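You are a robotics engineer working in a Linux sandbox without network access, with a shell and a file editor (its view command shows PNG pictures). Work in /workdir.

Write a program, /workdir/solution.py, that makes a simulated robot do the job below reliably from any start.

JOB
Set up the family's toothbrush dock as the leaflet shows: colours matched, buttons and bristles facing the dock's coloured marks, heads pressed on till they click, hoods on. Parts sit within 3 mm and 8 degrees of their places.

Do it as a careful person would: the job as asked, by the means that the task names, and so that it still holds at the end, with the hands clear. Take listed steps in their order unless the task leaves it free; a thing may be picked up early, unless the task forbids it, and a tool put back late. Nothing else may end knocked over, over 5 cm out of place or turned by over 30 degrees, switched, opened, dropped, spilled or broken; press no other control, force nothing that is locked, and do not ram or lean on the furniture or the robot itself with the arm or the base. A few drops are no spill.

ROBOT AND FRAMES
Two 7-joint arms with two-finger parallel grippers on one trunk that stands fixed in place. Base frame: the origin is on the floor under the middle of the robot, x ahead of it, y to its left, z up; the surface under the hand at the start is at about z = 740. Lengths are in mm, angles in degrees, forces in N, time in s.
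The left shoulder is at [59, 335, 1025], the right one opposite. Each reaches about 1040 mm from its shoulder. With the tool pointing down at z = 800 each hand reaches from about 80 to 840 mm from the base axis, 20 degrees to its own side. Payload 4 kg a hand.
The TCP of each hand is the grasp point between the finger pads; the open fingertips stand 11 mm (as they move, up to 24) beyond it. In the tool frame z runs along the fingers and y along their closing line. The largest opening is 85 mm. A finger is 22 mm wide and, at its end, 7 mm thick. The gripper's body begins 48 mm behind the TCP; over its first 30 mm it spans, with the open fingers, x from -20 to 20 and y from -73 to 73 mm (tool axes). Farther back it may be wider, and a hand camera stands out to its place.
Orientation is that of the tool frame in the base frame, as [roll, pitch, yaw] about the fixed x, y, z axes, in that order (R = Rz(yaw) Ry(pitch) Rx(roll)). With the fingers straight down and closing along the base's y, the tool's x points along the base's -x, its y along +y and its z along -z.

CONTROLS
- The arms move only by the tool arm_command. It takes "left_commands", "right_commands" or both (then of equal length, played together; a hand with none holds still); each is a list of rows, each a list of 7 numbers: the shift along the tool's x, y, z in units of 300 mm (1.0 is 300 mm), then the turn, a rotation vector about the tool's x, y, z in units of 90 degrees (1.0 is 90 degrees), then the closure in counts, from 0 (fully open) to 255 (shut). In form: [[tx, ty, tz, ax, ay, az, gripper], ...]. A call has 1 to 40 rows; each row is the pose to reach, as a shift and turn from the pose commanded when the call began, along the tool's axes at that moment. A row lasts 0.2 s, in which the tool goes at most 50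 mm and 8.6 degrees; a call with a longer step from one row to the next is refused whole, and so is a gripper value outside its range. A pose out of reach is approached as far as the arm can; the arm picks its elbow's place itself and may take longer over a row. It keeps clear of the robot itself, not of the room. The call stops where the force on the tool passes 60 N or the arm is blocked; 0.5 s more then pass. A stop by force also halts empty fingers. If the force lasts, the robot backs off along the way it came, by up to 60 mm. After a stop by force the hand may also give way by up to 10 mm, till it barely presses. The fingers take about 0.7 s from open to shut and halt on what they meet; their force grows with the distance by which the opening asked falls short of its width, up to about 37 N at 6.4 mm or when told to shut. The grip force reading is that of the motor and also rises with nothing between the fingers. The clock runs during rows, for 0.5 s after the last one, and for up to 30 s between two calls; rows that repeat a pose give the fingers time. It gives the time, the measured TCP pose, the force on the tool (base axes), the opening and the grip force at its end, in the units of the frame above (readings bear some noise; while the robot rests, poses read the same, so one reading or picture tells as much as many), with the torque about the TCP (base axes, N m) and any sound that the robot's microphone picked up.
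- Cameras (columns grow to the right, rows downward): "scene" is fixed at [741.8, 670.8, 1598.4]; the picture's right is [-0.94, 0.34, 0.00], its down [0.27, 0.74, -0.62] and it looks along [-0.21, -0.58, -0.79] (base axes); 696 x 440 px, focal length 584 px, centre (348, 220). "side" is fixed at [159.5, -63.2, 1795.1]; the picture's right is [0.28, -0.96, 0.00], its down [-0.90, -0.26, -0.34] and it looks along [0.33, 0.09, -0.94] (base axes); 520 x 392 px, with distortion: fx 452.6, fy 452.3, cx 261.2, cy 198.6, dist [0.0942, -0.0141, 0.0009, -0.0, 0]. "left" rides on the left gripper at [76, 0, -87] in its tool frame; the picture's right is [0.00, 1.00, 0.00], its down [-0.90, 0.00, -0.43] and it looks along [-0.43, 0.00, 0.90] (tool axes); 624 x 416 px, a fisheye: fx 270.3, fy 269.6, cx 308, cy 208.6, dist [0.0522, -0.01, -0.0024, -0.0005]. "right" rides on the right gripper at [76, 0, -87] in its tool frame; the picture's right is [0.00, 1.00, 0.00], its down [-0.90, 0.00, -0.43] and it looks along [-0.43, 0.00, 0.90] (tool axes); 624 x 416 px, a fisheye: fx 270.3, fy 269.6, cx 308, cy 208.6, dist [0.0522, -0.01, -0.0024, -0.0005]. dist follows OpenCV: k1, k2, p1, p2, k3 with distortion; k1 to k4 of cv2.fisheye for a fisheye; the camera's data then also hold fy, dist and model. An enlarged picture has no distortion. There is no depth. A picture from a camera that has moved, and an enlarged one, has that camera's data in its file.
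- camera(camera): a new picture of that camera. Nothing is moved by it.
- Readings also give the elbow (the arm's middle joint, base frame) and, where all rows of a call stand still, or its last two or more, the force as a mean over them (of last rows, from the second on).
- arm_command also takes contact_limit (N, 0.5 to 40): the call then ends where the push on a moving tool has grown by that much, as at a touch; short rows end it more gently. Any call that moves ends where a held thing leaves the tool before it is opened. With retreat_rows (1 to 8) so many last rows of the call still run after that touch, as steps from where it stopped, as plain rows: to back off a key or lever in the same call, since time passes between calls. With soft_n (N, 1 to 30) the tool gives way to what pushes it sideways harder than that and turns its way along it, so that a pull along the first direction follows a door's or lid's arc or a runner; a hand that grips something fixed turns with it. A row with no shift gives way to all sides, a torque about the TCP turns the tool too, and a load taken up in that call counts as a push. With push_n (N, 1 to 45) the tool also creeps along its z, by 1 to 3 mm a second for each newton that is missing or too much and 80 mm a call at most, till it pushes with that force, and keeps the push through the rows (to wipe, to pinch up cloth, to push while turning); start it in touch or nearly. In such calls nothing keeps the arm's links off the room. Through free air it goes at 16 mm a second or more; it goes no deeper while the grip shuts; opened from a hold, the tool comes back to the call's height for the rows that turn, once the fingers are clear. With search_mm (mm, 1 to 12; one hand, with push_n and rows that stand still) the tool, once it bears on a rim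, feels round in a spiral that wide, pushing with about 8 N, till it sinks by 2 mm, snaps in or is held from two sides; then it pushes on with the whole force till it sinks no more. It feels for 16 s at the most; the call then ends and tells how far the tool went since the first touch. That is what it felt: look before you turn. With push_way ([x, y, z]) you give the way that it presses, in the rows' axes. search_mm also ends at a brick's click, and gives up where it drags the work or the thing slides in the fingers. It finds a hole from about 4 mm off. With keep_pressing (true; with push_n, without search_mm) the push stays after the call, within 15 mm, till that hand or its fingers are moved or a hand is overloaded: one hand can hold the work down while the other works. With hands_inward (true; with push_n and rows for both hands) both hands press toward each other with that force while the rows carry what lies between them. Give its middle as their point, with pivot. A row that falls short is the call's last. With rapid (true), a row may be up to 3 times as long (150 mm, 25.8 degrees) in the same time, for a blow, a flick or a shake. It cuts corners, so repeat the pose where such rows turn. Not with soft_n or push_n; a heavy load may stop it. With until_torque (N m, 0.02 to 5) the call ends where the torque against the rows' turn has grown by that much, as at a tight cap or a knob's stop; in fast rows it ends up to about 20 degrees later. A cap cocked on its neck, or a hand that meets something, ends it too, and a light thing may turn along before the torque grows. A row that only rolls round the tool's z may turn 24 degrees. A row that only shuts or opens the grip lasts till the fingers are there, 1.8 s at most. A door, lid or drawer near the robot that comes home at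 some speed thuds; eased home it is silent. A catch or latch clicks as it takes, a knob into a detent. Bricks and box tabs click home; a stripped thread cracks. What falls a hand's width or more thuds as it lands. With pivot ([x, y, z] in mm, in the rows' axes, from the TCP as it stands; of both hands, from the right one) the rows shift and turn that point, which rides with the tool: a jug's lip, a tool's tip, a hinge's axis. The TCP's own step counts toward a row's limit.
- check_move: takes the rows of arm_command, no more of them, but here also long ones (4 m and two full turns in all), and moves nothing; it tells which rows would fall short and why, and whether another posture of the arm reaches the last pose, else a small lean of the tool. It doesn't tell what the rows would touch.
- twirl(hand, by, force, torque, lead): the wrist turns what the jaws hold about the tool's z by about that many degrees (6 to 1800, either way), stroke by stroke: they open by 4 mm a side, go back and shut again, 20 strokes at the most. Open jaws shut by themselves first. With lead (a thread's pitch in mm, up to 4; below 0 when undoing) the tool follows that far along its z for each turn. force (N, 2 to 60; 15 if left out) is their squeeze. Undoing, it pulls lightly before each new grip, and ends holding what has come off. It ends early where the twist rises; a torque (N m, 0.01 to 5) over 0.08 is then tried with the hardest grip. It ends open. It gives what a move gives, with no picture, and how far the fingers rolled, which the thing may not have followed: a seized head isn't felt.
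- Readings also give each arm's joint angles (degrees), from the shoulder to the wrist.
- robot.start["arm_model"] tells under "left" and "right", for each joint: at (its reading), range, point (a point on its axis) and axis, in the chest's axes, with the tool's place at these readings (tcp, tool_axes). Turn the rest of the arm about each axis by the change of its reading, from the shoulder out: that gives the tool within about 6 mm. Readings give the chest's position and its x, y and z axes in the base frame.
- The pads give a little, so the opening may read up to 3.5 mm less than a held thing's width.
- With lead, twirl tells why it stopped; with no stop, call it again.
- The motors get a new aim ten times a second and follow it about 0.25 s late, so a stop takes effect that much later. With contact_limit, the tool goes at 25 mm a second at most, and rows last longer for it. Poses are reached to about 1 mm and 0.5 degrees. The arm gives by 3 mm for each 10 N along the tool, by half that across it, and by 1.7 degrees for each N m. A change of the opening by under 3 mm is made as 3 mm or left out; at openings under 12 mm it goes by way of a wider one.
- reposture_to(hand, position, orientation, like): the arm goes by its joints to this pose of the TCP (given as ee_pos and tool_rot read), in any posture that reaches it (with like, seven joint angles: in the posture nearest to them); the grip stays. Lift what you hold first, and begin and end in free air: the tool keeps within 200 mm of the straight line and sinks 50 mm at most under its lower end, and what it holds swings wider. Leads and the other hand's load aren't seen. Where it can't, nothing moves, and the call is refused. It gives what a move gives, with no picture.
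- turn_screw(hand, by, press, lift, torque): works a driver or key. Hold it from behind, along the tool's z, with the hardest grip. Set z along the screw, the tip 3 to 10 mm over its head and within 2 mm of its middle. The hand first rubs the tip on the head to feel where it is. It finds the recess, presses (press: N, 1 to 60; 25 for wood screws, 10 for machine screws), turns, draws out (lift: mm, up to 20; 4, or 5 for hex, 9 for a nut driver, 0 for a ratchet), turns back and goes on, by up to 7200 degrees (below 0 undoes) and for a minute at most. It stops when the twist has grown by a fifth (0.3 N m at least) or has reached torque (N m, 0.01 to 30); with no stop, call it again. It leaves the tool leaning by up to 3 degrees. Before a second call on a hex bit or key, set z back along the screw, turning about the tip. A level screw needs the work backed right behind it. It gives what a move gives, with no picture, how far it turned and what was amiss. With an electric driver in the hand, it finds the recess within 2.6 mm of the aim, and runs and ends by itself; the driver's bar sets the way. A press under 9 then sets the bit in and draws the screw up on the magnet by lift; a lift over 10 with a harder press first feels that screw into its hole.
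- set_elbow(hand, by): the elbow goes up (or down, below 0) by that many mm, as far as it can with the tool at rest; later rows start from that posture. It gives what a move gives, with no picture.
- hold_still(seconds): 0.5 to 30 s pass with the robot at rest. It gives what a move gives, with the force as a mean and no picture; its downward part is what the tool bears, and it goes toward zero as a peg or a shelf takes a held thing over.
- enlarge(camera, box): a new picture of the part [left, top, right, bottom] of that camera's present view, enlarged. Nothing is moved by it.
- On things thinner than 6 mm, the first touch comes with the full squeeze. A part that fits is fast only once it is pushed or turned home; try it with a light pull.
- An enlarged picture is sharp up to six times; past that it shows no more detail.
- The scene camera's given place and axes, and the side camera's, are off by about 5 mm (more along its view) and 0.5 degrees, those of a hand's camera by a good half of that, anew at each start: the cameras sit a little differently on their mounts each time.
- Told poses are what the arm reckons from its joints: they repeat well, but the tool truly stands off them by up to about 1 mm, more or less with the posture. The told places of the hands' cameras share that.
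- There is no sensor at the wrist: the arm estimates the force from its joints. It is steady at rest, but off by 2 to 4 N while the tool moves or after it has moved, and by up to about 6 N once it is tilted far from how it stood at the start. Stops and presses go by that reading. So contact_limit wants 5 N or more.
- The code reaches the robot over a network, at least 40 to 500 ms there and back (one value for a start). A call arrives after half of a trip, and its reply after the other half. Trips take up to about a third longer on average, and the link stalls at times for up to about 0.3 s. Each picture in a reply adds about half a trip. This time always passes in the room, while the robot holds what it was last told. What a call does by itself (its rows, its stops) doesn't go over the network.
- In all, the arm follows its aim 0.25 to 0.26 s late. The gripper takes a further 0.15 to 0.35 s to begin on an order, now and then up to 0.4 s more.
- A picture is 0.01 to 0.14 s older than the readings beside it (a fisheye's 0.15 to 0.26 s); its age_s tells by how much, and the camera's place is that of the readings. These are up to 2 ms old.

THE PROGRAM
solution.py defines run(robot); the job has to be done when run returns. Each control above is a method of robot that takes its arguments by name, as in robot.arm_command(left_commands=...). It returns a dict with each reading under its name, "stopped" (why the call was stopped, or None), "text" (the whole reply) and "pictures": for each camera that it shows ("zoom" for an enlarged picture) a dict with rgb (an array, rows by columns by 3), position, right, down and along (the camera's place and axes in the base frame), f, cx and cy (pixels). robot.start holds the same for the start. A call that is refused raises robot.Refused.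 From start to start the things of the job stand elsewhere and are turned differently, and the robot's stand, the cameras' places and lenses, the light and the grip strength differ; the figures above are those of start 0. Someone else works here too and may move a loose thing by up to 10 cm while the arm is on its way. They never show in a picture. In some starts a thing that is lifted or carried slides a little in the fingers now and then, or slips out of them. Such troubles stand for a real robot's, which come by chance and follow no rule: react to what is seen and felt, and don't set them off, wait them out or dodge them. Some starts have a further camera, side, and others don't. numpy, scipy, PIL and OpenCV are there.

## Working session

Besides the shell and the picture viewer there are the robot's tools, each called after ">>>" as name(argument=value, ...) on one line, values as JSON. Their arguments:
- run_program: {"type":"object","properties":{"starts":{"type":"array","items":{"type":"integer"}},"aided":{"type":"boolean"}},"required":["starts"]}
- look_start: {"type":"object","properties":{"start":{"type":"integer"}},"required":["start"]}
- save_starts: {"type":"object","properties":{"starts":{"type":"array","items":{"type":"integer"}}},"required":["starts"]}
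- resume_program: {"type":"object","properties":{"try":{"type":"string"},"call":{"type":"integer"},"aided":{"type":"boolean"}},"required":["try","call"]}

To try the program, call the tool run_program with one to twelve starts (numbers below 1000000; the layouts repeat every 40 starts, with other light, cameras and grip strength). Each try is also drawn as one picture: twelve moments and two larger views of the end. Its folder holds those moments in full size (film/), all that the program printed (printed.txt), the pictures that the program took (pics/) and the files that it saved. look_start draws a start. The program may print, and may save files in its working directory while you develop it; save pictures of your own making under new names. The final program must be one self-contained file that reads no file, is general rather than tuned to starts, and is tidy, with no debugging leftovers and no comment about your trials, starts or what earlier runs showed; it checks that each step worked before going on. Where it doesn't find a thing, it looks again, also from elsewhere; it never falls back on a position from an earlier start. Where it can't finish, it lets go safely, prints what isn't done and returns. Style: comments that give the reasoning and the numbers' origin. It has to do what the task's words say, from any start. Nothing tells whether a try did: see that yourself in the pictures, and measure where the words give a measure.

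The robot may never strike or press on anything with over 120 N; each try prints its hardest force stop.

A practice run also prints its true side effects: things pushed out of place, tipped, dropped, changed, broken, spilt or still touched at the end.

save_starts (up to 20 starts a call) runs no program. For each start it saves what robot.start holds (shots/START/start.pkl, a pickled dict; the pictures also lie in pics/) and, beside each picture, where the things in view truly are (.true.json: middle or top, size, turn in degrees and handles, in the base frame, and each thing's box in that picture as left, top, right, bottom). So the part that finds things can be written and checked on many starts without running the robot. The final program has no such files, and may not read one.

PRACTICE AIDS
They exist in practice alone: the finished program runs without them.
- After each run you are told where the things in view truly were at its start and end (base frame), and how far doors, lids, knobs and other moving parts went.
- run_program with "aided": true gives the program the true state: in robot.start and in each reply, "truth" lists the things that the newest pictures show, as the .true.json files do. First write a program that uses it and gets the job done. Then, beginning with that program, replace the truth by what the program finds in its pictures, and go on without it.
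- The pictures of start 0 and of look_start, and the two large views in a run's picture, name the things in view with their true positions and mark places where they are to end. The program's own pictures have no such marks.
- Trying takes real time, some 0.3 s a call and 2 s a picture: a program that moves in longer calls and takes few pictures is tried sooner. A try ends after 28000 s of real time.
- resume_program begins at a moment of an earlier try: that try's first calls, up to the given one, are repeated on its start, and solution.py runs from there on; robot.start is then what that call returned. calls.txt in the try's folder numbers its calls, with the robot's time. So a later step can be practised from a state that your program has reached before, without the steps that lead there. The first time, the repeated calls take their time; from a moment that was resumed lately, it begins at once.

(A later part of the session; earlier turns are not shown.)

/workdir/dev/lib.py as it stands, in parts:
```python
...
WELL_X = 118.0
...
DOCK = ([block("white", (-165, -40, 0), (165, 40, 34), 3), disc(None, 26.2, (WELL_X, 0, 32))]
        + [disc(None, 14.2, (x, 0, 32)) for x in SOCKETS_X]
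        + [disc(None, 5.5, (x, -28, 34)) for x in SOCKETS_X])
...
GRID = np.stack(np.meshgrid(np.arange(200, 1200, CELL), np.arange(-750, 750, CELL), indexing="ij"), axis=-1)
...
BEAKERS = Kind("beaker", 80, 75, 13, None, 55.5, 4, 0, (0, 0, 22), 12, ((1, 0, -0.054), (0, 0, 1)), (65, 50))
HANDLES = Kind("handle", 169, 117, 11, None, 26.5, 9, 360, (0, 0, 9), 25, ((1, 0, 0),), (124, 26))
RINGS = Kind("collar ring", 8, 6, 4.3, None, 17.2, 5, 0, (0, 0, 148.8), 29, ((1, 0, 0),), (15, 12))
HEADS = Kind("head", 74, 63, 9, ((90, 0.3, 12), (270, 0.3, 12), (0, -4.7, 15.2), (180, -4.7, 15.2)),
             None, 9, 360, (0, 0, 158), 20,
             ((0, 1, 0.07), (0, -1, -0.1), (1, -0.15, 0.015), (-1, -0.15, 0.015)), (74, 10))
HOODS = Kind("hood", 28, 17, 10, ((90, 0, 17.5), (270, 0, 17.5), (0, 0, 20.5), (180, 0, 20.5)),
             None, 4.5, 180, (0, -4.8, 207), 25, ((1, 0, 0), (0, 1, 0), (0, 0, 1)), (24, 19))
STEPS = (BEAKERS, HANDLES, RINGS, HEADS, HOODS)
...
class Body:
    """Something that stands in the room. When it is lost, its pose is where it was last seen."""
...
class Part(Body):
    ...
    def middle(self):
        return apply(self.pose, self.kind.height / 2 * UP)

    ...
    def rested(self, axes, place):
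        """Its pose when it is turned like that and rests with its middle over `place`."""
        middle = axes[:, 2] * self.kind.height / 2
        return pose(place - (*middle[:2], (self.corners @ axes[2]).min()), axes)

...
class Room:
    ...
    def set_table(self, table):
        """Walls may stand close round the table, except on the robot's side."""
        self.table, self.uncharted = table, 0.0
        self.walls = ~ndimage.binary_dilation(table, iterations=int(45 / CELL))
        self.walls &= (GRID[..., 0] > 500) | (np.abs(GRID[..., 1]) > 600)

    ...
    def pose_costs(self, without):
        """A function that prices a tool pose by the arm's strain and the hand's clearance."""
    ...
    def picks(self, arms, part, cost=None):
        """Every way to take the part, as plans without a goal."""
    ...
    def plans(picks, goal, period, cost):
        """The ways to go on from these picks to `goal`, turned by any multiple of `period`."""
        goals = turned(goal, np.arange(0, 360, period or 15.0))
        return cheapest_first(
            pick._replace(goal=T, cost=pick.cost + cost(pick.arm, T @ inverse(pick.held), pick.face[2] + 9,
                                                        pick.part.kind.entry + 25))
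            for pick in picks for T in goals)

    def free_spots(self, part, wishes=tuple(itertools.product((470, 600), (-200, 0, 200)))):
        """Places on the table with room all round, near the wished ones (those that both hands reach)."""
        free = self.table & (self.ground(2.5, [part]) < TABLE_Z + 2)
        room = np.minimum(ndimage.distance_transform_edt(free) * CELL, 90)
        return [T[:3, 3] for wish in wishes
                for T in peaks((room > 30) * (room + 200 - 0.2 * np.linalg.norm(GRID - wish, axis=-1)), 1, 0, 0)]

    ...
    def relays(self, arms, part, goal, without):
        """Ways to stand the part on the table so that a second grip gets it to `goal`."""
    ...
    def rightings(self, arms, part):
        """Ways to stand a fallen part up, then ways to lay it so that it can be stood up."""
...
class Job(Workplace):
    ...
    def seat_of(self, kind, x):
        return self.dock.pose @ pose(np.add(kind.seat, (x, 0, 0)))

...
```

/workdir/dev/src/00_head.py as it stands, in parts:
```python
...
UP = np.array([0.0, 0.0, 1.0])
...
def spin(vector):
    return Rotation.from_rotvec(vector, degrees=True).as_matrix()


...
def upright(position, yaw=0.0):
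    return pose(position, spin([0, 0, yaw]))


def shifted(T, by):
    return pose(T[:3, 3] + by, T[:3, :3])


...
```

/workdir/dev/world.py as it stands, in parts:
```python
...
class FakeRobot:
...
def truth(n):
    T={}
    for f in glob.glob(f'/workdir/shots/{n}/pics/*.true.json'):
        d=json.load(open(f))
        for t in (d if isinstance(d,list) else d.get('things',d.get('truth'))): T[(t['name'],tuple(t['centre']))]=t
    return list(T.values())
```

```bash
                    found.append((price + arm.strain(T) + abs(wrap(azimuth - now)) / 120, T))
        found.sort(key=lambda entry: entry[0])
        return ((cost, T) for cost, T in found if cost < np.inf and lift(ground, T, hand) <= 0)


E
cat > dev/src/60_job.py <<'E'
# ---------------------------------------------------------------------------------------------
# Getting about and knowing where things are
# ---------------------------------------------------------------------------------------------

# (x, y, z, tilt) of the left hand for the survey; together with the right's they cover the table.
SURVEY_POSES = ((450, 390, 1060, 10), (420, 110, 1060, 10), (640, 110, 1090, 28), (640, 390, 1090, 28))
ON_TABLE = (3, 3, 0.6, 0.1, 0.1, 8)  # the spread of a standing thing's pose
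FALLEN = (3, 3, 1, 5, 2, 5)  # and of a lying one's, with x along it
SEEN = 0.55  # the least support at which a fit counts as having found its thing


def grid_of(*lines):
    return [np.array(point, float) for point in itertools.product(*lines)]


def on_axis(T, *heights):
    return apply(T, np.outer(heights, UP))


class Workplace:
    def __init__(self, robot):
        self.robot = robot
        self.arms = [Arm(robot, "right"), Arm(robot, "left")]
        self.room = Room()
        self.parts = []
        self.dock = self.rack = self.leaflet = None
        self.colours = {}  # socket x: colour

    # ----- moving ------------------------------------------------------------------------------

    @staticmethod
    def bulk(arm):
        """Points all over the hand and its load, in the tool frame."""
        points = hand_points(round(max(arm.opening, arm.asked_opening)))
        return np.vstack([points, apply(arm.held, arm.load.points)]) if arm.load else points

    def route(self, arm, *stops, margin=22):
        """A load is carried low, so that it wouldn't fall far."""
        return [T for start, end in zip([arm.aim, *stops], stops) for T in self.room.route(
            arm, start, end, self.bulk(arm), margin, [arm.load], low=bool(arm.load))]

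    def park(self, arm):
        if gap(arm.pose, arm.park)[0] > 10:
            arm.go(self.route(arm, arm.park))
            arm.raise_elbow()

    def travel(self, arm, *stops, margin=22):
        for other in self.arms:
            if other is not arm:
                self.park(other)
        path = self.route(arm, *stops, margin=margin)
        distance, angle = gap(arm.pose, path[-1])
        if (distance > 70 or angle > 15) and not arm.can_follow(path):
            arm.raise_elbow()
            path = self.route(arm, stops[-1], margin=margin)
            if not arm.can_follow(path):
                arm.shunned.append(stops[-1])
                raise Setback(f"the {arm.side} hand can't get there")
        arm.go(path, step=30 if arm.load else 45)

    def look_from(self, arms, points, cameras, attitudes=None):
        """Brings the camera that can do it best to one of the (price, place) pairs."""
        for _ in range(4):
            # The arm that is at work already is preferred.
            found = [(cost + (gap(arm.pose, arm.park)[0] < 10), T, arm) for arm in arms
                     for cost, T in itertools.islice(self.room.vantages(arm, points, cameras, attitudes), 1)]
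            if not found:
                break
            _, T, arm = min(found, key=lambda entry: entry[0])
            arm.asked_opening = 85
            with contextlib.suppress(Setback):
                self.travel(arm, T)
                return arm
        raise Setback("no place to look from")

    def circle_round(self, place, height):
        """Brings a camera to three sides of a place in turn, and yields its arm each time."""
        for side in 180, 60, -60:
            wish = place + spin([0, 0, side]) @ (110, 0, height)
            cameras = [(np.linalg.norm(step) / 30, wish + step)
                       for step in grid_of((-100, -50, 0, 50), (-60, 0, 60), (0, 50, 100, 150))]
            with contextlib.suppress(Setback):
                yield self.look_from(self.arms, circle(35, place, 4), cameras)

    def blockers(self, T, without):
        return [(body.shape, body.pose) for body in self.room.bodies
                if body not in without and not body.lost and gap(body.pose, T)[0] < 260]

    # ----- the first look round ----------------------------------------------------------------

    def survey(self):
        views = []
        for arm in self.arms:
            mine, arm.asked_opening = [], 85
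            for x, y, z, tilt in SURVEY_POSES:
                with contextlib.suppress(Setback):
                    self.travel(arm, pose((x, y * arm.sign, z), tool_axes(0, tilt)))
                mine.append(arm.look())
            # Most of what lies ahead of the robot is bare table.
            middle = np.array(grid_of(range(380, 700, 10), range(-400, 400, 10), [TABLE_Z]))
            arm.eye.table_tint = np.median(np.vstack([
                tint_of(sample(view.smooth(1), at)[sample(view.open_pixels(), at) > 0.99])
                for view, at in ((view, view.pixels(middle)) for view in mine)]), axis=0)
            views += mine
        return views

    def calibrate(self, arm):
        """Finds how the camera really sits, from the dock seen with the hand turned several ways."""
        middle = apply(self.dock.pose, [(-50, 0, 34), (50, 0, 34)])
        cameras = [(np.linalg.norm(step) / 120, middle.mean(axis=0) + step) for step in
                   grid_of(range(-300, 101, 50), range(-250, 251, 50), (290, 340))]
        views = []
        for azimuths, tilts in (((-90, -75, -60), (0, 15)), ((-15, 0, 15), (40, 50)),
                                ((60, 75, 90), (0, 15)), ((135, 150, -135, -150), (-10, 0, 10))):
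            attitudes = list(itertools.product(arm.sign * np.array(azimuths), tilts))
            with contextlib.suppress(Setback):
                self.look_from([arm], middle, cameras, attitudes)
                views.append(arm.zoom(apply(self.dock.pose, [(-165, 0, 34), (165, 0, 34)]), 15))
        fits = []
        for guess in turned(self.dock.pose, (0, 180)):
            guess = search(DOCK, turned(guess, (-2, 0, 2)), views, 10)
            fits.append((fit(DOCK, guess, views, (5, 5, 0.4, 0.1, 0.1, 3), eye=arm.eye, reach=6), arm.eye.mount))
            arm.eye.mount = np.eye(4)
        result, mount = max(fits, key=lambda entry: entry[0].support)
        if len(views) < 2 or result.support < 0.7:
            raise Setback("the dock isn't where the survey put it")
        arm.eye.mount, self.dock.pose = mount, upright((*result.pose[:2, 3], TABLE_Z), yaw_of(result.pose))
        return views

    def read_marks(self, views):
        """Gives each socket the colour of the dot before it."""
        tints = []
        for x in SOCKETS_X:
            dot = apply(self.dock.pose, circle(3, (x, -28, 34), 8))
            tints.append(np.median([tint_of(sample(view.smooth(1), at)) - view.eye.table_tint for view in views
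                                    for at in view.pixels(dot) if view.covers(at)], axis=0))
        order = min(itertools.permutations(COLOURS),
                    key=lambda names: np.linalg.norm(np.array(tints) - [TINTS[n] for n in names], axis=1).sum())
        self.colours = dict(zip(SOCKETS_X, order))

    def take_stock(self):
        views = self.survey()
        survey = Survey(views)
        found = survey.slab("white", 34, 165, 40), survey.slab("wood", 16, 100, 23), survey.leaflet()
        if any(T is None for T in found):
            raise Setback("the dock, the rack of heads or the leaflet isn't in sight")
        self.dock, self.rack, self.leaflet = map(Body, (DOCK, RACK, LEAFLET), found)
        self.room.set_table(survey.table())
        self.list_parts(survey)
        self.read_marks([view for arm in self.arms[::-1] for view in self.calibrate(arm)])
        # Now that the cameras are known, the same pictures tell more exactly where things are.
        self.list_parts(Survey(views))
        self.shift(self.rack, search(RACK, turned(self.rack.pose, (-2, 0, 2)), views, 8))
        for part in self.parts:
            if not part.lost and part.kind is not HEADS:
                guesses = turned(part.pose, np.arange(0, 90, 15) if part.kind is HOODS else [0])
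                part.pose = search(part.shape, guesses, views, 18 if part.kind is HANDLES else 6)

    def list_parts(self, survey):
        free = self.room.table & ~footprint(self.dock.pose, 168, 43) & ~footprint(self.rack.pose, 103, 26)
        free &= ~footprint(self.leaflet.pose @ pose((0, 100, 0)), 216, 105)
        self.parts = [Part(HEADS, None, self.rack.pose @ pose((x, 0, 16))) for x in PEGS_X]

        def add(kind, colours, places):
            for colour, T in itertools.zip_longest(colours, places):
                self.parts.append(Part(kind, colour, upright((550, 0, TABLE_Z)) if T is None else T))
                self.parts[-1].lost = T is None
                free[near(self.parts[-1].pose, 20)] &= T is None

        for kind in HANDLES, RINGS:
            for names in ("teal",), ("yellow",), ("red", "pink"):
                found = survey.posts(names[0], len(names), free) if kind is HANDLES \
                    else survey.spots(names[0], 6, 9, len(names), free)
                add(kind, names, sorted(found, key=lambda T: survey.lightness(T, 40 if kind is HANDLES else 6)))
        add(HOODS, [None] * 4, survey.spots("purple", 16, 11, 4, free))
        add(BEAKERS, [None], survey.cups(1, free))
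        self.room.bodies = [self.dock, self.leaflet, self.rack, *self.parts]

    def shift(self, holder, T):
        """Gives the dock or the rack a new pose, and takes along what stands on it."""
        for part in self.parts:
            if not part.lost and holder.bears(part) and all(arm.load is not part for arm in self.arms):
                part.pose = T @ inverse(holder.pose) @ part.pose
        holder.pose, holder.lost = T, False

    # ----- a close look ------------------------------------------------------------------------

    @staticmethod
    def fit_at_rest(part, guess, views, blockers):
        stand_in = copy.copy(part)
        stand_in.pose = guess
        if stand_in.lying:
            return fit(part.shape, guess, views, FALLEN, blockers, frame=upright(stand_in.middle, stand_in.heading))
        return fit(part.shape, guess, views, ON_TABLE, blockers)

    def measure(self, part, views, reach):
        """Fits a loose part to the views and stores its pose. Returns how far it was off."""
        kind, blockers = part.kind, self.blockers(part.pose, [part, self.rack])
        turns = [0]
        if reach > 5 and part.lying:
            turns = np.arange(-12, 13, 3)
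        elif reach > 5 and kind.faces:
            turns = np.arange(0, 180, 10) if kind is HOODS else (-20, -10, 0, 10, 20, 160, 170, 180, 190, 200)
        guesses = [search(part.shape, turned(part.pose, turns, part.middle), views[-1:], reach, blockers)]
        if reach > 5 and kind is HOODS and not part.lying:
            guesses = turned(guesses[0], (0, 90))  # its sides differ by 3 mm only
        result = max((self.fit_at_rest(part, guess, views, blockers) for guess in guesses),
                     key=lambda result: result.support)
        if result.support < SEEN:
            part.lose(part.pose)
            raise Setback(f"the {part} isn't where it was")
        was = part.pose
        part.pose = upright(result.pose[:3, 3], yaw_of(result.pose if kind.faces else was)) \
            if part.standing else result.pose
        return gap(part.pose, was)

    def read_button(self, handle):
        """Looks at the handle from one side after another till its panel is seen nearly face on."""
        points = on_axis(handle.pose, 40, 169)
        side = yaw_of(handle.pose) - 90 if handle.yaw_known else 180.0
        for _ in range(6):
            cameras = [((turn / 30) ** 2 + abs(out - 150) / 60, points[1] + spin([0, 0, side + turn]) @ (out, 0, up))
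                       for turn, out, up in grid_of((-50, -25, 0, 25, 50), (110, 150, 190), (150, 200))]
            arm = self.look_from(self.arms, points, cameras)
            view = arm.zoom(on_axis(handle.pose, 0, 169), 25)
            self.measure(handle, [view], 16)
            blockers = self.blockers(handle.pose, [handle])
            turn = panel_yaw(handle.colour, handle.pose, view, blockers)
            if turn is None:
                side += 110
                continue
            result = fit(handle.shape + PANEL, turned(handle.pose, [turn])[0], [view], ON_TABLE, blockers)
            handle.pose = upright(result.pose[:3, 3], yaw_of(result.pose))
            side = yaw_of(handle.pose) - 90
            if unit((view.pose[:3, 3] - points[1]) * (1, 1, 0)) @ handle.pose[:3, :3] @ FRONT > 0.55:
                handle.yaw_known = True
                return
        raise Setback(f"the button of the {handle} wasn't seen")

    # ----- finding what has been moved or has fallen -------------------------------------------

    def review(self, views):
        """Notes as lost all that the wide views should show and don't."""
        for body in self.dock, self.rack, *self.parts:
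            if body.lost or body.paint not in TINTS or getattr(body, "socket", None) is not None:
                continue
            points = apply(body.pose, body.points[::len(body.points) // 150 + 1])
            blockers = self.blockers(body.pose, [body]) + [(LEAFLET, self.leaflet.pose)]
            shares = [view.paint_at(body.paint, points, blockers) for view in views]
            shares = [share for share in shares if share is not None]
            if shares and max(shares) < 0.25:
                if isinstance(body, Part):
                    body.lose(body.pose)
                body.lost = True

    def find(self, body):
        """Looks round where the thing was last seen, and failing that over the whole table."""
        for everywhere in False, True:
            views = self.survey() if everywhere else [
                arm.look() for arm in self.circle_round(np.array([*body.pose[:2, 3], TABLE_Z]), 300)]
            if not views:
                continue
            if not isinstance(body, Part):
                if self.find_holder(body, views):
                    return
                continue
            self.review(views)
            if self.rack.lost or self.dock.lost:
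                return
            if any(self.identify(body, place) for place in self.suspects(body, views)):
                return
        raise Setback(f"the {body} is nowhere to be seen")

    def find_holder(self, holder, views):
        half_x, half_y, height = holder.corners.max(axis=0)
        found = Survey(views).slab(holder.paint, height, half_x, half_y)
        if found is None:
            return False
        found = upright(found[:3, 3], yaw_of(holder.pose) + wrap(yaw_of(found) - yaw_of(holder.pose), 180))
        found = search(holder.shape, turned(found, (-2, 0, 2)), views, 8)
        found = fit(holder.shape, found, views, ON_TABLE, reach=4).pose
        self.shift(holder, upright((*found[:2, 3], TABLE_Z), yaw_of(found)))
        return True

    def suspects(self, part, views):
        """The places where the views show something like the part that nothing known accounts for."""
        # A part with a colour of its own also shows where it lies on the dock or the rack.
        holders = [self.dock, self.rack] if part.kind not in (BEAKERS, HEADS) else []
        floor = np.full(GRID.shape[:2], TABLE_Z)
        for holder in holders:
            half_x, half_y, height = holder.corners.max(axis=0)
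            floor[footprint(holder.pose, half_x, half_y)] += height
        known = [(body.shape, body.pose) for body in self.room.bodies if not body.lost and body not in holders]
        survey = Survey([view.screened(known) for view in views], floor)
        places = survey.patches(part.paint, part.kind.patch[1] / 2, *part.kind.patch, 4, self.room.table)
        if part.kind is HANDLES:
            places = survey.posts(part.paint, 2, self.room.table) + places
        if part.kind is BEAKERS:
            places = survey.cups(2, self.room.table) + places
        if part.kind is HEADS:
            places += survey.spots("white", 40, 6, 2, self.room.table)
        return [np.array([*T[:2, 3], floor[cells_of(T[:3, 3])]]) for T in places]

    def identify(self, part, place):
        """Looks at a place from three sides and tries the part there in each way that it can rest."""
        kind = part.kind
        views = [arm.zoom(circle(kind.height / 2, place, 8), 35) for arm in self.circle_round(place, 220)]
        blockers, results = self.blockers(upright(place), [part]), []
        for down in (0, 0, -1), *kind.rests:
            axes = Rotation.align_vectors([-UP], [down])[0].as_matrix()
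            stand_in = copy.copy(part)
            stand_in.pose = part.rested(axes, place)
            turns = np.arange(0, 360, 10) if stand_in.lying or kind.faces else [0]
            reach = 16 + kind.height / 8
            stand_in.pose = search(part.shape, turned(stand_in.pose, turns, stand_in.middle), views, reach, blockers)
            for guess in turned(stand_in.pose, (0, 180) if len(turns) > 1 else [0], stand_in.middle):
                guesses = turned(guess, np.arange(-6, 7, 2) if len(turns) > 1 else [0], stand_in.middle)
                results.append(self.fit_at_rest(part, search(part.shape, guesses, views, 6, blockers), views, blockers))
        best = max(results, key=lambda result: result.support)
        if best.support < SEEN:
            return False
        part.pose, part.lost = best.pose, False
        return True


# ---------------------------------------------------------------------------------------------
# The job
# ---------------------------------------------------------------------------------------------

# Where to aim, in the hand's level axes, at one try after another. The camera is least sure of the
# way that the hand points, so that is varied first.
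AIMS = ((0, 0), (0, 0), (0.9, 0), (-0.9, 0), (0, 0.9), (0, -0.9), (1.8, 0), (-1.8, 0))


class Job(Workplace):
    # ----- taking ------------------------------------------------------------------------------

    def peek(self, arm, T, points, side):
        """A pose near T, turned like it, in which the fingers and their load don't hide the points."""
        screens = [(finger_shape(max(arm.opening, arm.asked_opening)) + HAND_BODY[:1], np.eye(4))]
        if arm.load:
            screens.append((arm.load.shape, arm.held))
        ground, frame, found = self.room.ground(10, [arm.load]), spin([0, 0, attitude(T)[0]]), []
        for back, aside, up in grid_of(range(-15, 91, 15), (0, 20), (0, 20)):
            P = shifted(T, frame @ (-back, side * aside, up))
            P = shifted(P, max(lift(ground, P, self.bulk(arm)), 0) * UP)
            local = apply(inverse(P), points)
            hidden = np.any([piece.entry(apply(inverse(S), CAMERA[:3, 3]), apply(inverse(S), local), 2.5) < 1
                             for shape, S in screens for piece in solids(shape)], axis=0)
            price = 10 * hidden.mean() + gap(P, T)[0] / 60 + 0.3 * arm.strain(P) - abs(side) * aside / 30
            found.append((price, P))
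        return min(found, key=lambda entry: entry[0])[1]

    def take(self, plan):
        """Picks the part up. Returns False, with nothing touched, if it stands other than planned."""
        arm, part, width = plan.arm, plan.part, plan.face[2]
        point = part.grip_point(plan.face)
        shown = part.points[np.abs(part.points[:, 2] - point[2]) < 53]
        arm.asked_opening = min(width + plan.spare, 85)
        above = shifted(part.grasp(plan.face, plan.tilt), 45 * UP)
        self.travel(arm, self.peek(arm, above, apply(part.pose, shown), 0))
        views = [arm.zoom(apply(part.pose, shown), 16)]
        shift, turn = self.measure(part, views, 14)
        if part.kind is HANDLES and shift > 3:
            part.yaw_known = False
        if shift > 5 or turn > 7 or (part.standing and not part.yaw_known):
            return False
        tool = part.grasp(plan.face, plan.tilt)
        above = shifted(tool, max(lift(self.room.ground(4), tool, hand_points(round(width / 2))), 25) * UP)
        arm.go(self.route(arm, above, margin=4) + [above])
        for _ in range(3):
            if arm.feel([tool], step=5)["stopped"] and gap(arm.pose, tool)[0] > 2.5:
                self.give_up_grip(plan, above, "met something on their way to")
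            self.measure(part, views + [arm.zoom(apply(part.pose, shown), 8)], 4)
            tool = part.grasp(plan.face, plan.tilt)
            if gap(arm.pose, tool)[0] < 1.6:
                break
        held = inverse(arm.pose) @ part.pose
        arm.grip(width - part.kind.squeeze)
        if abs(arm.opening - width) > 2.2:
            self.give_up_grip(plan, above, "didn't close well on")
        # Closing draws the part to the middle and squares its faces to the pads.
        axes = (inverse(tool) @ part.pose if part.kind.faces else held)[:3, :3]
        arm.held = pose(apply(held, point) * (1, 0, 1), axes) @ pose(-point)
        arm.load, part.gripped_at, part.socket = part, arm.opening, None
        arm.move([shifted(arm.aim, (part.kind.entry + 5) * UP)], step=10, rest=0)
        arm.check_load()
        return True

    @staticmethod
    def give_up_grip(plan, above, trouble):
        plan.arm.shunned.append(plan.part.grasp(plan.face, plan.tilt))
        plan.arm.grip(plan.face[2] + plan.spare)
        plan.arm.move([above], step=10)
        raise Setback(f"the fingers {trouble} the {plan.part}")

    def measure_load(self, arm):
        """Where the load sits in the fingers now. It may have slid or swung between the pads."""
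        part = arm.load
        view = arm.zoom(apply(arm.pose @ arm.held, part.points), 10)
        tool = view.told @ inverse(CAMERA)
        guess = tool @ arm.held
        frame = pose(apply(tool, (0, 0, fingertip_z(arm.opening) - 8)), tool_axes(attitude(tool)[0], 0))
        result = fit(part.shape, guess, [view], (1, 0.8, 0.3, 0.4, 0.7, 1), frame=frame)
        swings = turned(guess, np.arange(-24, 25, 3), frame[:3, 3], tool[:3, 1])
        start = search(part.shape, swings, [view], 12, plane=tool[:3, [0, 2]].T)
        loose = fit(part.shape, guess, [view], (6, 1, 6, 2, 12, 3), start=start, frame=frame)
        if loose.support > result.support + 0.06:
            result = loose
        arm.held = inverse(tool) @ result.pose

    # ----- placing -----------------------------------------------------------------------------

    def stack(self, x):
        return [part for part in self.parts if part.socket == x]

    def seat_of(self, kind, x):
        return self.dock.pose @ pose(np.add(kind.seat, (x, 0, 0)))

    def carry_to_dock(self, arm, T):
        """Comes in square to the dock, and so not over the beaker or the other brushes."""
        side = np.sign(apply(inverse(self.dock.pose), arm.pose[:3, 3])[1])
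        before = shifted(T, side * 75 * self.dock.pose[:3, 1])
        detour = gap(arm.pose, T)[0] > 130 and arm.strain(before) < 6
        self.travel(arm, *([before] if detour else []), T)

    def measure_socket(self, arm, x, goal):
        """Looks at the dock round an empty socket. Returns `goal` as moved by what is seen."""
        part = arm.load
        self.carry_to_dock(arm, shifted(goal, (part.kind.entry + 27) * UP) @ inverse(arm.held))
        view = arm.zoom(apply(self.dock.pose, (x, 0, 34)), 85)
        blockers = self.blockers(goal, [part, self.dock]) + [(part.shape, arm.pose @ arm.held)]
        guess = search(DOCK, [self.dock.pose], [view], 8, blockers)
        result = fit(DOCK, guess, [view], (3, 3, 0.6, 0.1, 0.1, 1), blockers, frame=guess @ pose((x, 0, 34)))
        if result.support < SEEN:
            self.dock.lost = True
            raise Setback("the dock isn't where it was")
        was = self.dock.pose
        self.shift(self.dock, upright(result.pose[:3, 3], yaw_of(result.pose)))
        return shifted(self.dock.pose @ inverse(was) @ goal,
                       apply(result.pose, (x, 0, 34)) - apply(self.dock.pose, (x, 0, 34)))

    def measure_stack(self, arm, x, goal):
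        """Looks from two sides at what takes the load. Returns `goal` as moved by what is seen."""
        part, stack = arm.load, sorted(self.stack(x), key=lambda below: below.pose[2, 3])
        above = shifted(goal, (part.kind.entry + 12) * UP) @ inverse(arm.held)
        base = upright(stack[0].pose[:3, 3], yaw_of(stack[-1].pose))
        shape = [piece for below in stack for piece in moved(below.shape, inverse(base) @ below.pose)]
        points = np.vstack([apply(below.pose, below.points) for below in stack])
        points = points[points[:, 2] > points[:, 2].max() - 45]
        views = []
        for side in 1, -1:
            T = self.peek(arm, above, points, side)
            if views:
                self.travel(arm, T, margin=9)
            else:
                self.carry_to_dock(arm, T)
            views.append(arm.zoom(points, 10).screened([(part.shape, arm.pose @ arm.held)]))
        blockers = self.blockers(base, [part, *stack])
        result = fit(shape, search(shape, [base], views, 7, blockers), views, (1.2, 1.2, 0.8, 0.6, 0.6, 3), blockers)
        if result.support < 0.4:
            self.dock.lost = True
            raise Setback("the dock isn't where it was")
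        mouth = on_axis(result.pose @ inverse(base) @ goal, part.kind.entry)[0]
        twist = yaw_of(result.pose) - yaw_of(self.dock.pose) if part.kind is HOODS else 0  # it follows the head
        return upright(mouth - part.kind.entry * UP, yaw_of(goal) + twist)

    def put(self, arm, x, goal):
        """Sets the load into its seat at socket x and lets go."""
        part, kind = arm.load, arm.load.kind
        for aim in AIMS:
            seat = (self.measure_stack if self.stack(x) else self.measure_socket)(arm, x, goal)
            self.measure_load(arm)
            tool = seat @ inverse(arm.held)
            tool = shifted(tool, spin([0, 0, attitude(tool)[0]])[:, :2] @ aim)
            above = shifted(tool, (kind.entry + 6) * UP)
            self.travel(arm, shifted(above, 8 * UP), margin=4)
            arm.go([above])
            reply = arm.feel([above, shifted(tool, -2 * UP)], 12 if kind is HEADS else 7)
            arm.check_load()
            short = arm.pose[2, 3] - tool[2, 3]
            if kind is HEADS and short < kind.entry - 4:
                # The head grips the shaft from here on, and lifting it would lift the handle too.
                clicked = reply.get("heard") or self.press(arm, short)
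                break
            if short < 3:
                break
            arm.go([shifted(arm.aim, (above[2, 3] + 5 - arm.aim[2, 3]) * UP)])
        else:
            raise Setback(f"the {part} won't go on")
        self.let_go(arm, seat)
        part.socket = x

    def press(self, arm, short):
        """Pushes down till there is a click."""
        # The arm gives twice as much along the tool as across it; this way the force stays plumb.
        along = arm.pose[:3, 2]
        for limit in 22, 40:
            give = (-UP + along * (along @ -UP)) * 0.4 * limit
            if arm.feel([shifted(arm.aim, give - short * UP)], limit, step=2.5).get("heard"):
                return True
        return False

    def let_go(self, arm, T):
        part, arm.load = arm.load, None
        part.pose = T
        arm.grip(part.gripped_at + 10)
        rise = lift(self.room.ground(6), arm.aim, hand_points(round(arm.opening / 2)))
        arm.move([shifted(arm.aim, np.clip(rise, 25, 70) * UP)], step=12)

    def set_down(self, arm, goal):
        """Sets the load down on the table."""
        part = arm.load
        self.travel(arm, shifted(goal, 30 * UP) @ inverse(arm.held))
        self.measure_load(arm)
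        tool = goal @ inverse(arm.held)
        tool = shifted(tool, max(lift(self.room.ground(0, [part]), tool, hand_points(round(arm.opening))), 0) * UP)
        arm.go([shifted(tool, 10 * UP)])
        arm.feel([shifted(tool, -2 * UP)], step=2)
        arm.check_load()
        self.let_go(arm, part.rested(goal[:3, :3], np.array([*on_axis(goal, part.kind.height / 2)[0, :2], TABLE_Z])))

    def free_hand(self, arm):
        """Sets a load down nearby, the way up that it is nearest to."""
        part, lean = arm.load, wrap(attitude(arm.pose)[1] - upright_tilt(arm.held))
        pick = Plan(0, arm, part, (0, 0, arm.opening), 0, 0, arm.held, None)
        spots = self.room.free_spots(part, [arm.pose[:2, 3]]) + self.room.free_spots(part)
        plans = self.room.layings([pick], spots, [90 * round(lean / 90)])
        if not plans:
            raise Setback(f"no place to set the {part} down")
        self.set_down(arm, min(plans, key=lambda plan: plan.cost + np.dot(
            gap(plan.goal @ inverse(arm.held), arm.pose), (0.01, 0.02))).goal)

    # ----- the steps ---------------------------------------------------------------------------

    def feasible(self, plans):
        """The first of the plans that the arm itself finds in reach all along."""
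        refused = []
        for plan in plans:
            arm, part, tool = plan.arm, plan.part, plan.part.grasp(plan.face, plan.tilt)
            end = plan.goal @ inverse(plan.held)
            if len(refused) == 12:
                break
            if any(arm is other and gap(tool, T)[1] + gap(end, E)[1] < 35 and gap(end, E)[0] < 60
                   for other, T, E in refused):
                continue
            hand = hand_points(round(plan.face[2] + plan.spare))
            loaded = np.vstack([hand, apply(plan.held, part.points)])
            with contextlib.suppress(Setback):
                if arm.can_follow(self.room.route(arm, arm.aim, tool, hand)[::2] + [tool]
                                  + self.room.route(arm, tool, end, loaded, without=[part], low=True)):
                    return plan
            refused.append((arm, tool, end))
        return None

    def shunt(self, part, *choices):
        """Moves the part to another place on the table, by the first list of plans that allows it."""
        plan = next(filter(None, map(self.feasible, choices)), None)
        if not plan:
            for arm in self.arms:
                self.park(arm)
            raise Setback(f"no way to move the {part}")
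        if self.take(plan):
            self.set_down(plan.arm, plan.goal)

    def fill(self, kind, x):
        """One go at getting a part of this kind into its place at socket x."""
        colour = self.colours[x] if kind in (HANDLES, RINGS) else None
        parts = [part for part in self.parts if part.kind is kind and part.colour == colour and part.socket is None]
        if not any(part.standing for part in parts):
            return self.shunt(parts[0], *self.room.rightings(self.arms, parts[0]))
        parts = [part for part in parts if part.standing]
        if not parts[0].yaw_known:
            self.read_button(parts[0])
        goal, stack = self.seat_of(kind, x), self.stack(x)
        picks = cheapest_first(pick for part in parts for pick in self.room.picks(self.arms, part))
        plans = self.room.plans(picks, goal, kind.period, self.room.pose_costs(stack + parts[:len(parts) == 1]))
        plan = self.feasible([plan for plan in plans if plan.cost < 9])
        if not plan:
            part = picks[0].part if picks else parts[0]
            return self.shunt(part, self.room.relays(self.arms, part, goal, stack))
        if self.take(plan):
            self.put(plan.arm, x, plan.goal)
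            if kind is HANDLES:
                self.read_button(plan.part)
                if abs(wrap(yaw_of(plan.part.pose) - yaw_of(self.dock.pose))) > 4:  # half of what is allowed
                    plan.part.socket = None

    def undone(self):
        """The (kind, socket) pairs that are still to be filled, in the leaflet's order."""
        # The far end first: a hand that leans in from the robot's side then passes over less.
        sockets = sorted(SOCKETS_X, key=lambda x: -min(
            np.linalg.norm(self.seat_of(HANDLES, x)[:2, 3] - arm.shoulder[:2]) for arm in self.arms))
        return [(kind, x) for kind in STEPS for x in ([WELL_X] if kind is BEAKERS else sockets)
                if not any(part.kind is kind for part in self.stack(x))]

    def advance(self):
        """Does what is most pressing. Returns False when nothing is left to do."""
        lost = [body for body in self.room.bodies if body.lost]
        if not self.colours:
            self.take_stock()
        elif any(arm.load for arm in self.arms):
            self.free_hand(next(arm for arm in self.arms if arm.load))
        elif lost:
            self.find(min(lost, key=lambda body: (isinstance(body, Part), -body.corners[:, 2].max())))
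        elif self.undone():
            self.fill(*self.undone()[0])
        else:
            return False
        return True

    def work(self):
        setbacks = collections.Counter()
        for _ in range(150):  # some 25 goes do it when all is well
            try:
                if not self.advance():
                    break
            except (Setback, self.robot.Refused) as trouble:
                print(f"Setback: {trouble}.")
                setbacks[str(trouble)] += 1
                if setbacks[str(trouble)] > 3:
                    break
        for arm in self.arms:
            self.park(arm)


def run(robot):
    Job(robot).work()
E
python3 - <<'E'
def sub(p, a, b, n=1):
    s=open(p).read(); assert s.count(a)>=1, (p,a); open(p,'w').write(s.replace(a,b,n))
sub('/workdir/dev/src/20_vision.py','''    def pixels(self, points, camera=None):''','''    def screened(self, blockers):
        """The same picture with more things that hide parts of it."""
        view = copy.copy(self)
        view.blockers = self.blockers + blockers
        view.memo = {key: value for key, value in self.memo.items() if key != "open"}
        return view

    def pixels(self, points, camera=None):''')
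E
cat > dev/debug.py <<'E'
# ======== debug hooks (dev builds only) ========
import pickle, time, traceback, os
np.set_printoptions(precision=1, suppress=True, linewidth=220)
_LOG = open('log.txt', 'w'); _N = [0]; _T0 = time.time(); _CALLS = [0]; _LAST = [None]; _SEEN = {}
def log(*a): print(*a, file=_LOG, flush=True)
def _s(T): return '(%.1f %.1f %.1f y%.1f l%.1f)' % (*T[:3, 3], bearing_of(T[:, 2]) if 30 < lean_of(T) < 150 else yaw_of(T), lean_of(T))
def _t(T): return '(%.1f %.1f %.1f az%.0f t%.0f)' % (*T[:3, 3], *attitude(T))
def _draw(view, shape, T, blockers, label):
    l = Outline(shape, T, view, blockers, count=150); k = 400 / max(view.rgb.shape[:2])
    im = np.zeros((400, 400, 3), np.uint8); r = cv2.resize(view.rgb, None, fx=k, fy=k, interpolation=cv2.INTER_AREA); im[:r.shape[0], :r.shape[1]] = r[:400, :400]
    if len(l.points):
        w = max(0.5 * l.scale, 2.5); m, q = l.edges(view, w)
        for p, mm, qq in zip(l.pixels, m, q):
            cv2.circle(im, tuple(np.int32(np.round(((p + .5) * k - .5) * 16))), 12, (0, 255, 0) if qq > 0.4 and abs(mm) < 0.6 * w else (255, 0, 0), -1, cv2.LINE_AA, 4)
    cv2.putText(im, label, (3, 393), 0, 0.45, (255, 255, 0), 1, cv2.LINE_AA)
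    return im
_fit = fit
_sh = lambda s: [(p.corners, p.paint, p.facing) for p in s]
def fit(shape, guess, views, spread, blockers=(), **k):
    r = _fit(shape, guess, views, spread, blockers, **k); _N[0] += 1
    who = [f.name for f in traceback.extract_stack() if not f.name.startswith('<') and f.name not in ('fit_at_rest', 'g')][-2]
    log(f'    fit{_N[0]} {who} {_s(guess)}>{_s(r.pose)} s={r.support:.2f}' + (f' mount {k["eye"].mount[:3,3]} {spin_vector(k["eye"].mount[:3,:3])}' if k.get('eye') else ''))
    for i, v in enumerate(views[-3:]):
        cv2.imwrite(f'f{_N[0]:03d}_{i}.jpg', _draw(v, shape, r.pose, blockers, f'{_N[0]} {who} {r.support:.2f}')[..., ::-1], [1, 80])
    pickle.dump(dict(who=who, shape=_sh(shape), guess=guess, pose=r.pose, support=r.support, spread=spread, k={a: b for a, b in k.items() if a != 'eye'},
                     blockers=[(_sh(s), T) for s, T in blockers if len(s) < 6],
                     views=[dict(n=v.n, told=v.told, mount=v.eye.mount, tint=v.eye.table_tint, blockers=[(_sh(s), T) for s, T in v.blockers]) for v in views]), _PK); _PK.flush()
    return r
_PK = open('fits.pkl', 'wb')
_vi = View.__init__
def _vinit(self, picture, *a, **k):
    _vi(self, picture, *a, **k); self.n = tuple(picture['position']) + (picture['f'], picture['cx'], picture['cy'])
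View.__init__ = _vinit
def _wrap(cls, name, before=None, after=None):
    f = getattr(cls, name)
    def g(self, *a, **k):
        if before:
            t = before(self, *a, **k)
            if t: log(t)
        r = f(self, *a, **k)
        if after:
            t = after(self, r, *a, **k)
            if t: log(t)
        return r
    setattr(cls, name, g)
def _after_move(s, r, path, *a, **k):
    who = [f.name for f in traceback.extract_stack() if f.name not in ('g', 'go', 'feel', 'travel', '_after_move', '_dropping')][-1]
    e = (s.pose[:3, 3] - path[-1][:3, 3]) if len(path) else ''
    return f'      #{_CALLS[0]} {s.side[0]} {who} {_t(s.pose)} e{e} w{s.opening} F{s.force} J{s.joints.round().astype(int)}' + (f' STOP {r["stopped"][14:110]}' if r['stopped'] else '') + (f' HEARD {r["heard"]}' if r.get('heard') else '')
def _dump(s):
    d = dict(arms=[(a.eye.mount, a.eye.table_tint, a.shift, a.commanded, a.asked_opening) for a in s.arms], table=np.packbits(s.room.table), colours=s.colours,
             fixed=[(b.pose, b.lost) for b in (s.dock, s.rack, s.leaflet)],
             parts=[(STEPS.index(p.kind), p.colour, p.pose, {k: v for k, v in vars(p).items() if isinstance(v, (bool, float, int, type(None), np.floating)) and k != 'colour'}) for p in s.parts])
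    pickle.dump(d, open(f'state{_CALLS[0]:04d}.pkl', 'wb'))
def _restore(s, d):
    for a, v in zip(s.arms, d['arms']): a.eye.mount, a.eye.table_tint, a.shift, a.commanded, a.asked_opening = v
    s.room.set_table(np.unpackbits(d['table'])[:GRID[..., 0].size].reshape(GRID.shape[:2]) > 0); s.colours = d['colours']
    s.dock, s.rack, s.leaflet = [Body(sh, v[0]) for sh, v in zip((DOCK, RACK, LEAFLET), d['fixed'])]
    s.dock.lost, s.rack.lost = d['fixed'][0][1], d['fixed'][1][1]
    s.parts = []
    for k, c, T, more in d['parts']:
        s.parts.append(Part(STEPS[k], c, T)); vars(s.parts[-1]).update(more)
    s.room.bodies = [s.dock, s.leaflet, s.rack, *s.parts]
_wrap(Arm, 'move', after=_after_move)
_wrap(Arm, 'raise_elbow', before=lambda s: abs(s.joints[2]) > 25 and f'      elbow {s.side} J{s.joints.round().astype(int)}')
_wrap(Arm, 'can_follow', after=lambda s, r, *a: None if r else f'   check failed {s.side}: {_LAST[0]["text"].split("fall short")[-1][:12]} {_LAST[0]["text"].split("(",1)[-1][:130]}')
_wrap(Job, 'advance', before=lambda s: _dump(s) if s.colours and not any(a.load for a in s.arms) else None)
_wrap(Job, 'fill', before=lambda s, k, x: f'FILL {k.name} {x} call {_CALLS[0]} real {time.time()-_T0:.0f}')
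_wrap(Job, 'find', before=lambda s, b: f'FIND {b} {_s(b.pose)} call {_CALLS[0]} real {time.time()-_T0:.0f}', after=lambda s, r, b: f'  FOUND {b} lost={b.lost} {_s(b.pose)}')
_wrap(Job, 'suspects', after=lambda s, r, *a: f'  suspects {np.array(r).tolist()} lost: {[str(b) for b in s.room.bodies if b.lost]}')
_wrap(Job, 'take', before=lambda s, p: f'  TAKE {p.part} {_s(p.part.pose)} {p.arm.side} face {np.array(p.face)} tilt {p.tilt} spare {p.spare} cost {p.cost:.1f} goal {_s(p.goal)}')
_wrap(Job, 'put', before=lambda s, a, x, g: f'  PUT call {_CALLS[0]}')
_wrap(Job, 'set_down', before=lambda s, a, g: f'  SETDOWN {_s(g)} call {_CALLS[0]}')
for _n in 'measure_socket', 'measure_stack': _wrap(Job, _n, after=lambda s, r, *a: f'   seat {_s(r)}')
_wrap(Job, 'take_stock', after=lambda s, r, *a: 'PARTS ' + '; '.join(f'{p} {p.pose[:2,3].round().astype(int)}' + ' LOST' * p.lost for p in s.parts) + f' dock {_s(s.dock.pose)}')
_si = Setback.__init__
def _sinit(self, *a): _si(self, *a); log('!! SETBACK', *a, 'call', _CALLS[0])
Setback.__init__ = _sinit
def _truth(tr):
    things = tr['things'] if isinstance(tr, dict) else tr
    out = []
    for t in things:
        c = np.array(t.get('centre', t.get('top', [0, 0, 0]))); key = (*c, t.get('yaw') or 0, t.get('tilt') or 0); old = _SEEN.setdefault(t['name'], [])
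        if not any(np.abs(np.subtract(o[:3], c)).max() < 2.5 and abs(wrap(o[3] - key[3])) < 3 and abs(o[4] - key[4]) < 3 for o in old):
            old.append(key); out.append(f"{t['name'].replace('toothbrush ', '').replace('collar ', '')} {c.astype(int)} y{key[3]:.0f} t{key[4]}")
    if out: log('        truth', '; '.join(out))
class _Proxy:
    def __init__(s, r): s._r = r; s.start = r.start; s.Refused = r.Refused
    def __getattr__(s, n):
        def call(**k):
            _CALLS[0] += 1
            try: r = getattr(s._r, n)(**k)
            except Exception as e: log('!! REFUSED', n, e); _LAST[0] = dict(text=str(e)); raise
            _LAST[0] = r
            if r.get('truth'): _truth(r['truth'])
            return r
        return call
_RESUME = None; _HOOK = None
def run(robot):
    try:
        proxy = _Proxy(robot)
        if _RESUME:
            proxy.start = dict(robot.start); proxy.start['pictures'] = {s: robot.camera(camera=s)['pictures'][s] for s in ('left', 'right')}
        job = Job(proxy)
        if _RESUME: _restore(job, pickle.loads(_RESUME))
        (_HOOK or Job.work)(job)
    except Exception: log(traceback.format_exc()); print(traceback.format_exc()[-300:])
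    log('END calls', _CALLS[0], 'real', round(time.time() - _T0))
E
cat > build.py <<'E'
"""build.py [debug files...] [stateNNNN.pkl to resume from]"""
import sys,glob
src=''.join(open(f).read() for f in sorted(glob.glob('/workdir/dev/src/*.py')))
extra=''.join('\n\n'+(f'_RESUME = {open(f,"rb").read()!r}\n' if f.endswith('.pkl') else open(f).read()) for f in sys.argv[1:])
open('/workdir/solution.py','w').write(src.rstrip('\n')+'\n'+extra)
open('/workdir/dev/lib.py','w').write(src)
E
python3 build.py dev/debug.py && (python3 -m pyflakes dev/lib.py 2>/dev/null || python3 -c "import ast;ast.parse(open('solution.py').read())"); cd dev && python3 -c "import lib"; cat world.py
```

```text
# offline world from the saved truth, for testing the planner
from dbg import *
class FakeRobot:
    def __init__(s,n): s.start=pickle.load(open(f'/workdir/shots/{n}/start.pkl','rb'))
def truth(n):
    T={}
    for f in glob.glob(f'/workdir/shots/{n}/pics/*.true.json'):
        d=json.load(open(f))
        for t in (d if isinstance(d,list) else d.get('things',d.get('truth'))): T[(t['name'],tuple(t['centre']))]=t
    return list(T.values())
```

```bash
cd /workdir && cat > dev/pl.py <<'E'
from world import *
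def build(n):
    r=FakeRobot(n); j=Job(r); T=truth(n); j.parts=[]
    for t in T:
        c=t['centre']; P=upright((c[0],c[1],740),t['yaw']); nm=t['name']
        if 'dock' in nm: j.dock=Body(DOCK,P)
        elif 'beaker' in nm: j.parts.append(Part(BEAKERS,None,P))
        elif 'handle' in nm: j.parts.append(Part(HANDLES,nm.split()[0],P))
        elif 'ring' in nm: j.parts.append(Part(RINGS,nm.split()[0],P))
        elif 'hood' in nm: j.parts.append(Part(HOODS,None,P))
        elif 'head' in nm: j.parts.append(Part(HEADS,None,shifted(P,16*UP)))
    j.room.set_table((GRID[...,0]>290)&(GRID[...,0]<1000)&(np.abs(GRID[...,1])<650)); j.room.bodies=[j.dock,*j.parts]
    return j
if __name__=='__main__':
  j=build(int(sys.argv[1])); R=j.room
  for kind in STEPS:
    p=[p for p in j.parts if p.kind is kind][0]; t=time.time(); goal=j.seat_of(kind,45 if kind is not BEAKERS else WELL_X)
    pk=R.picks(j.arms,p); pl=R.plans(pk,goal,kind.period,R.pose_costs([p])); t1=time.time()
    rl=R.relays(j.arms,p,goal,[]); t2=time.time()
    print(p,len(pk),len(pl),pl[0].cost if pl else None,'%.1fs'%(t1-t),'relay',len(rl),rl[0].cost if rl else None,'%.1fs'%(t2-t1))
    was=p.pose; spot=R.free_spots(p,[p.middle[:2]])[0]
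    for down in kind.rests:
        out=[]; t=time.time()
        for yaw in (0,90,180,270):
            p.pose=p.rested(spin([0,0,yaw])@Rotation.align_vectors([-UP],[down])[0].as_matrix(),spot)
            a,b=R.rightings(j.arms,p)
            out.append(f"h{p.heading:.0f}:"+(f"up {a[0].cost:.1f}/t{a[0].tilt} z{a[0].goal[2,3]:.0f}" if a else '-')+(f" lay {b[0].cost:.1f}" if b else ' -'))
        print('   ',down,' | '.join(out),'%.1fs'%((time.time()-t)/4))
    p.pose=was
E
cd dev && python3 pl.py 1
```

```text
beaker 159 2906 0.0 0.7s relay 6 0.0 3.6s
    (1, 0, -0.054) h0:up 4.0/t-30 z740 lay 1.2 | h90:up 3.6/t46 z740 lay 0.1 | h180:- lay 0.8 | h-90:- lay 0.6 0.8s
    (0, 0, 1) h180:- lay 4.8 | h-90:- lay 4.8 | h-0:- lay 4.8 | h90:- lay 4.8 1.3s
teal handle 178 0 None 0.3s relay 48 0.0 4.6s
    (1, 0, 0) h0:- lay 1.7 | h90:up 3.6/t54 z740 lay 0.0 | h180:- lay 0.2 | h-90:- lay 0.0 0.5s
teal collar ring 306 3123 0.0 0.6s relay 6 0.0 3.9s
    (1, 0, 0) h0:up 6.1/t-38 z751 lay 0.5 | h90:- lay 0.3 | h180:up 6.7/t-30 z752 lay 0.2 | h-90:up 5.8/t-30 z752 lay 0.1 0.9s
head 32 23 1.2782334292353545 0.2s relay 48 0.3574171992203078 4.6s
    (0, 1, 0.07) h90:up 3.8/t54 z740 lay 0.3 | h180:- lay 0.7 | h-90:- lay 1.7 | h-0:up 5.2/t-30 z740 lay 1.6 0.8s
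    (0, -1, -0.1) h-90:- lay 0.7 | h-0:up 5.0/t-30 z740 lay 1.0 | h90:up 1.7/t46 z740 lay 0.3 | h180:- lay 0.8 0.9s
    (1, -0.15, 0.015) h-9:up 6.1/t-30 z740 lay 2.5 | h81:up 3.7/t54 z740 lay 1.2 | h171:- lay 1.7 | h-99:- lay 1.7 0.9s
    (-1, -0.15, 0.015) h-171:- lay 1.7 | h-81:- lay 2.6 | h9:up 6.1/t-30 z740 lay 2.5 | h99:up 5.1/t-30 z740 lay 1.3 0.7s
hood 48 37 0.16000000000000003 0.1s relay 42 0.0 4.1s
    (1, 0, 0) h0:- lay 1.9 | h90:- lay 0.6 | h180:up 4.4/t-30 z740 lay 0.0 | h-90:up 3.3/t54 z740 lay 0.0 0.8s
    (0, 1, 0) h90:- lay 0.6 | h180:up 4.4/t-30 z740 lay 0.0 | h-90:up 3.3/t54 z740 lay 0.0 | h-0:- lay 1.9 0.8s
    (0, 0, 1) h180:- lay 4.4 | h-90:- lay 4.7 | h-0:- lay 4.4 | h90:- lay 4.7 0.6s
```

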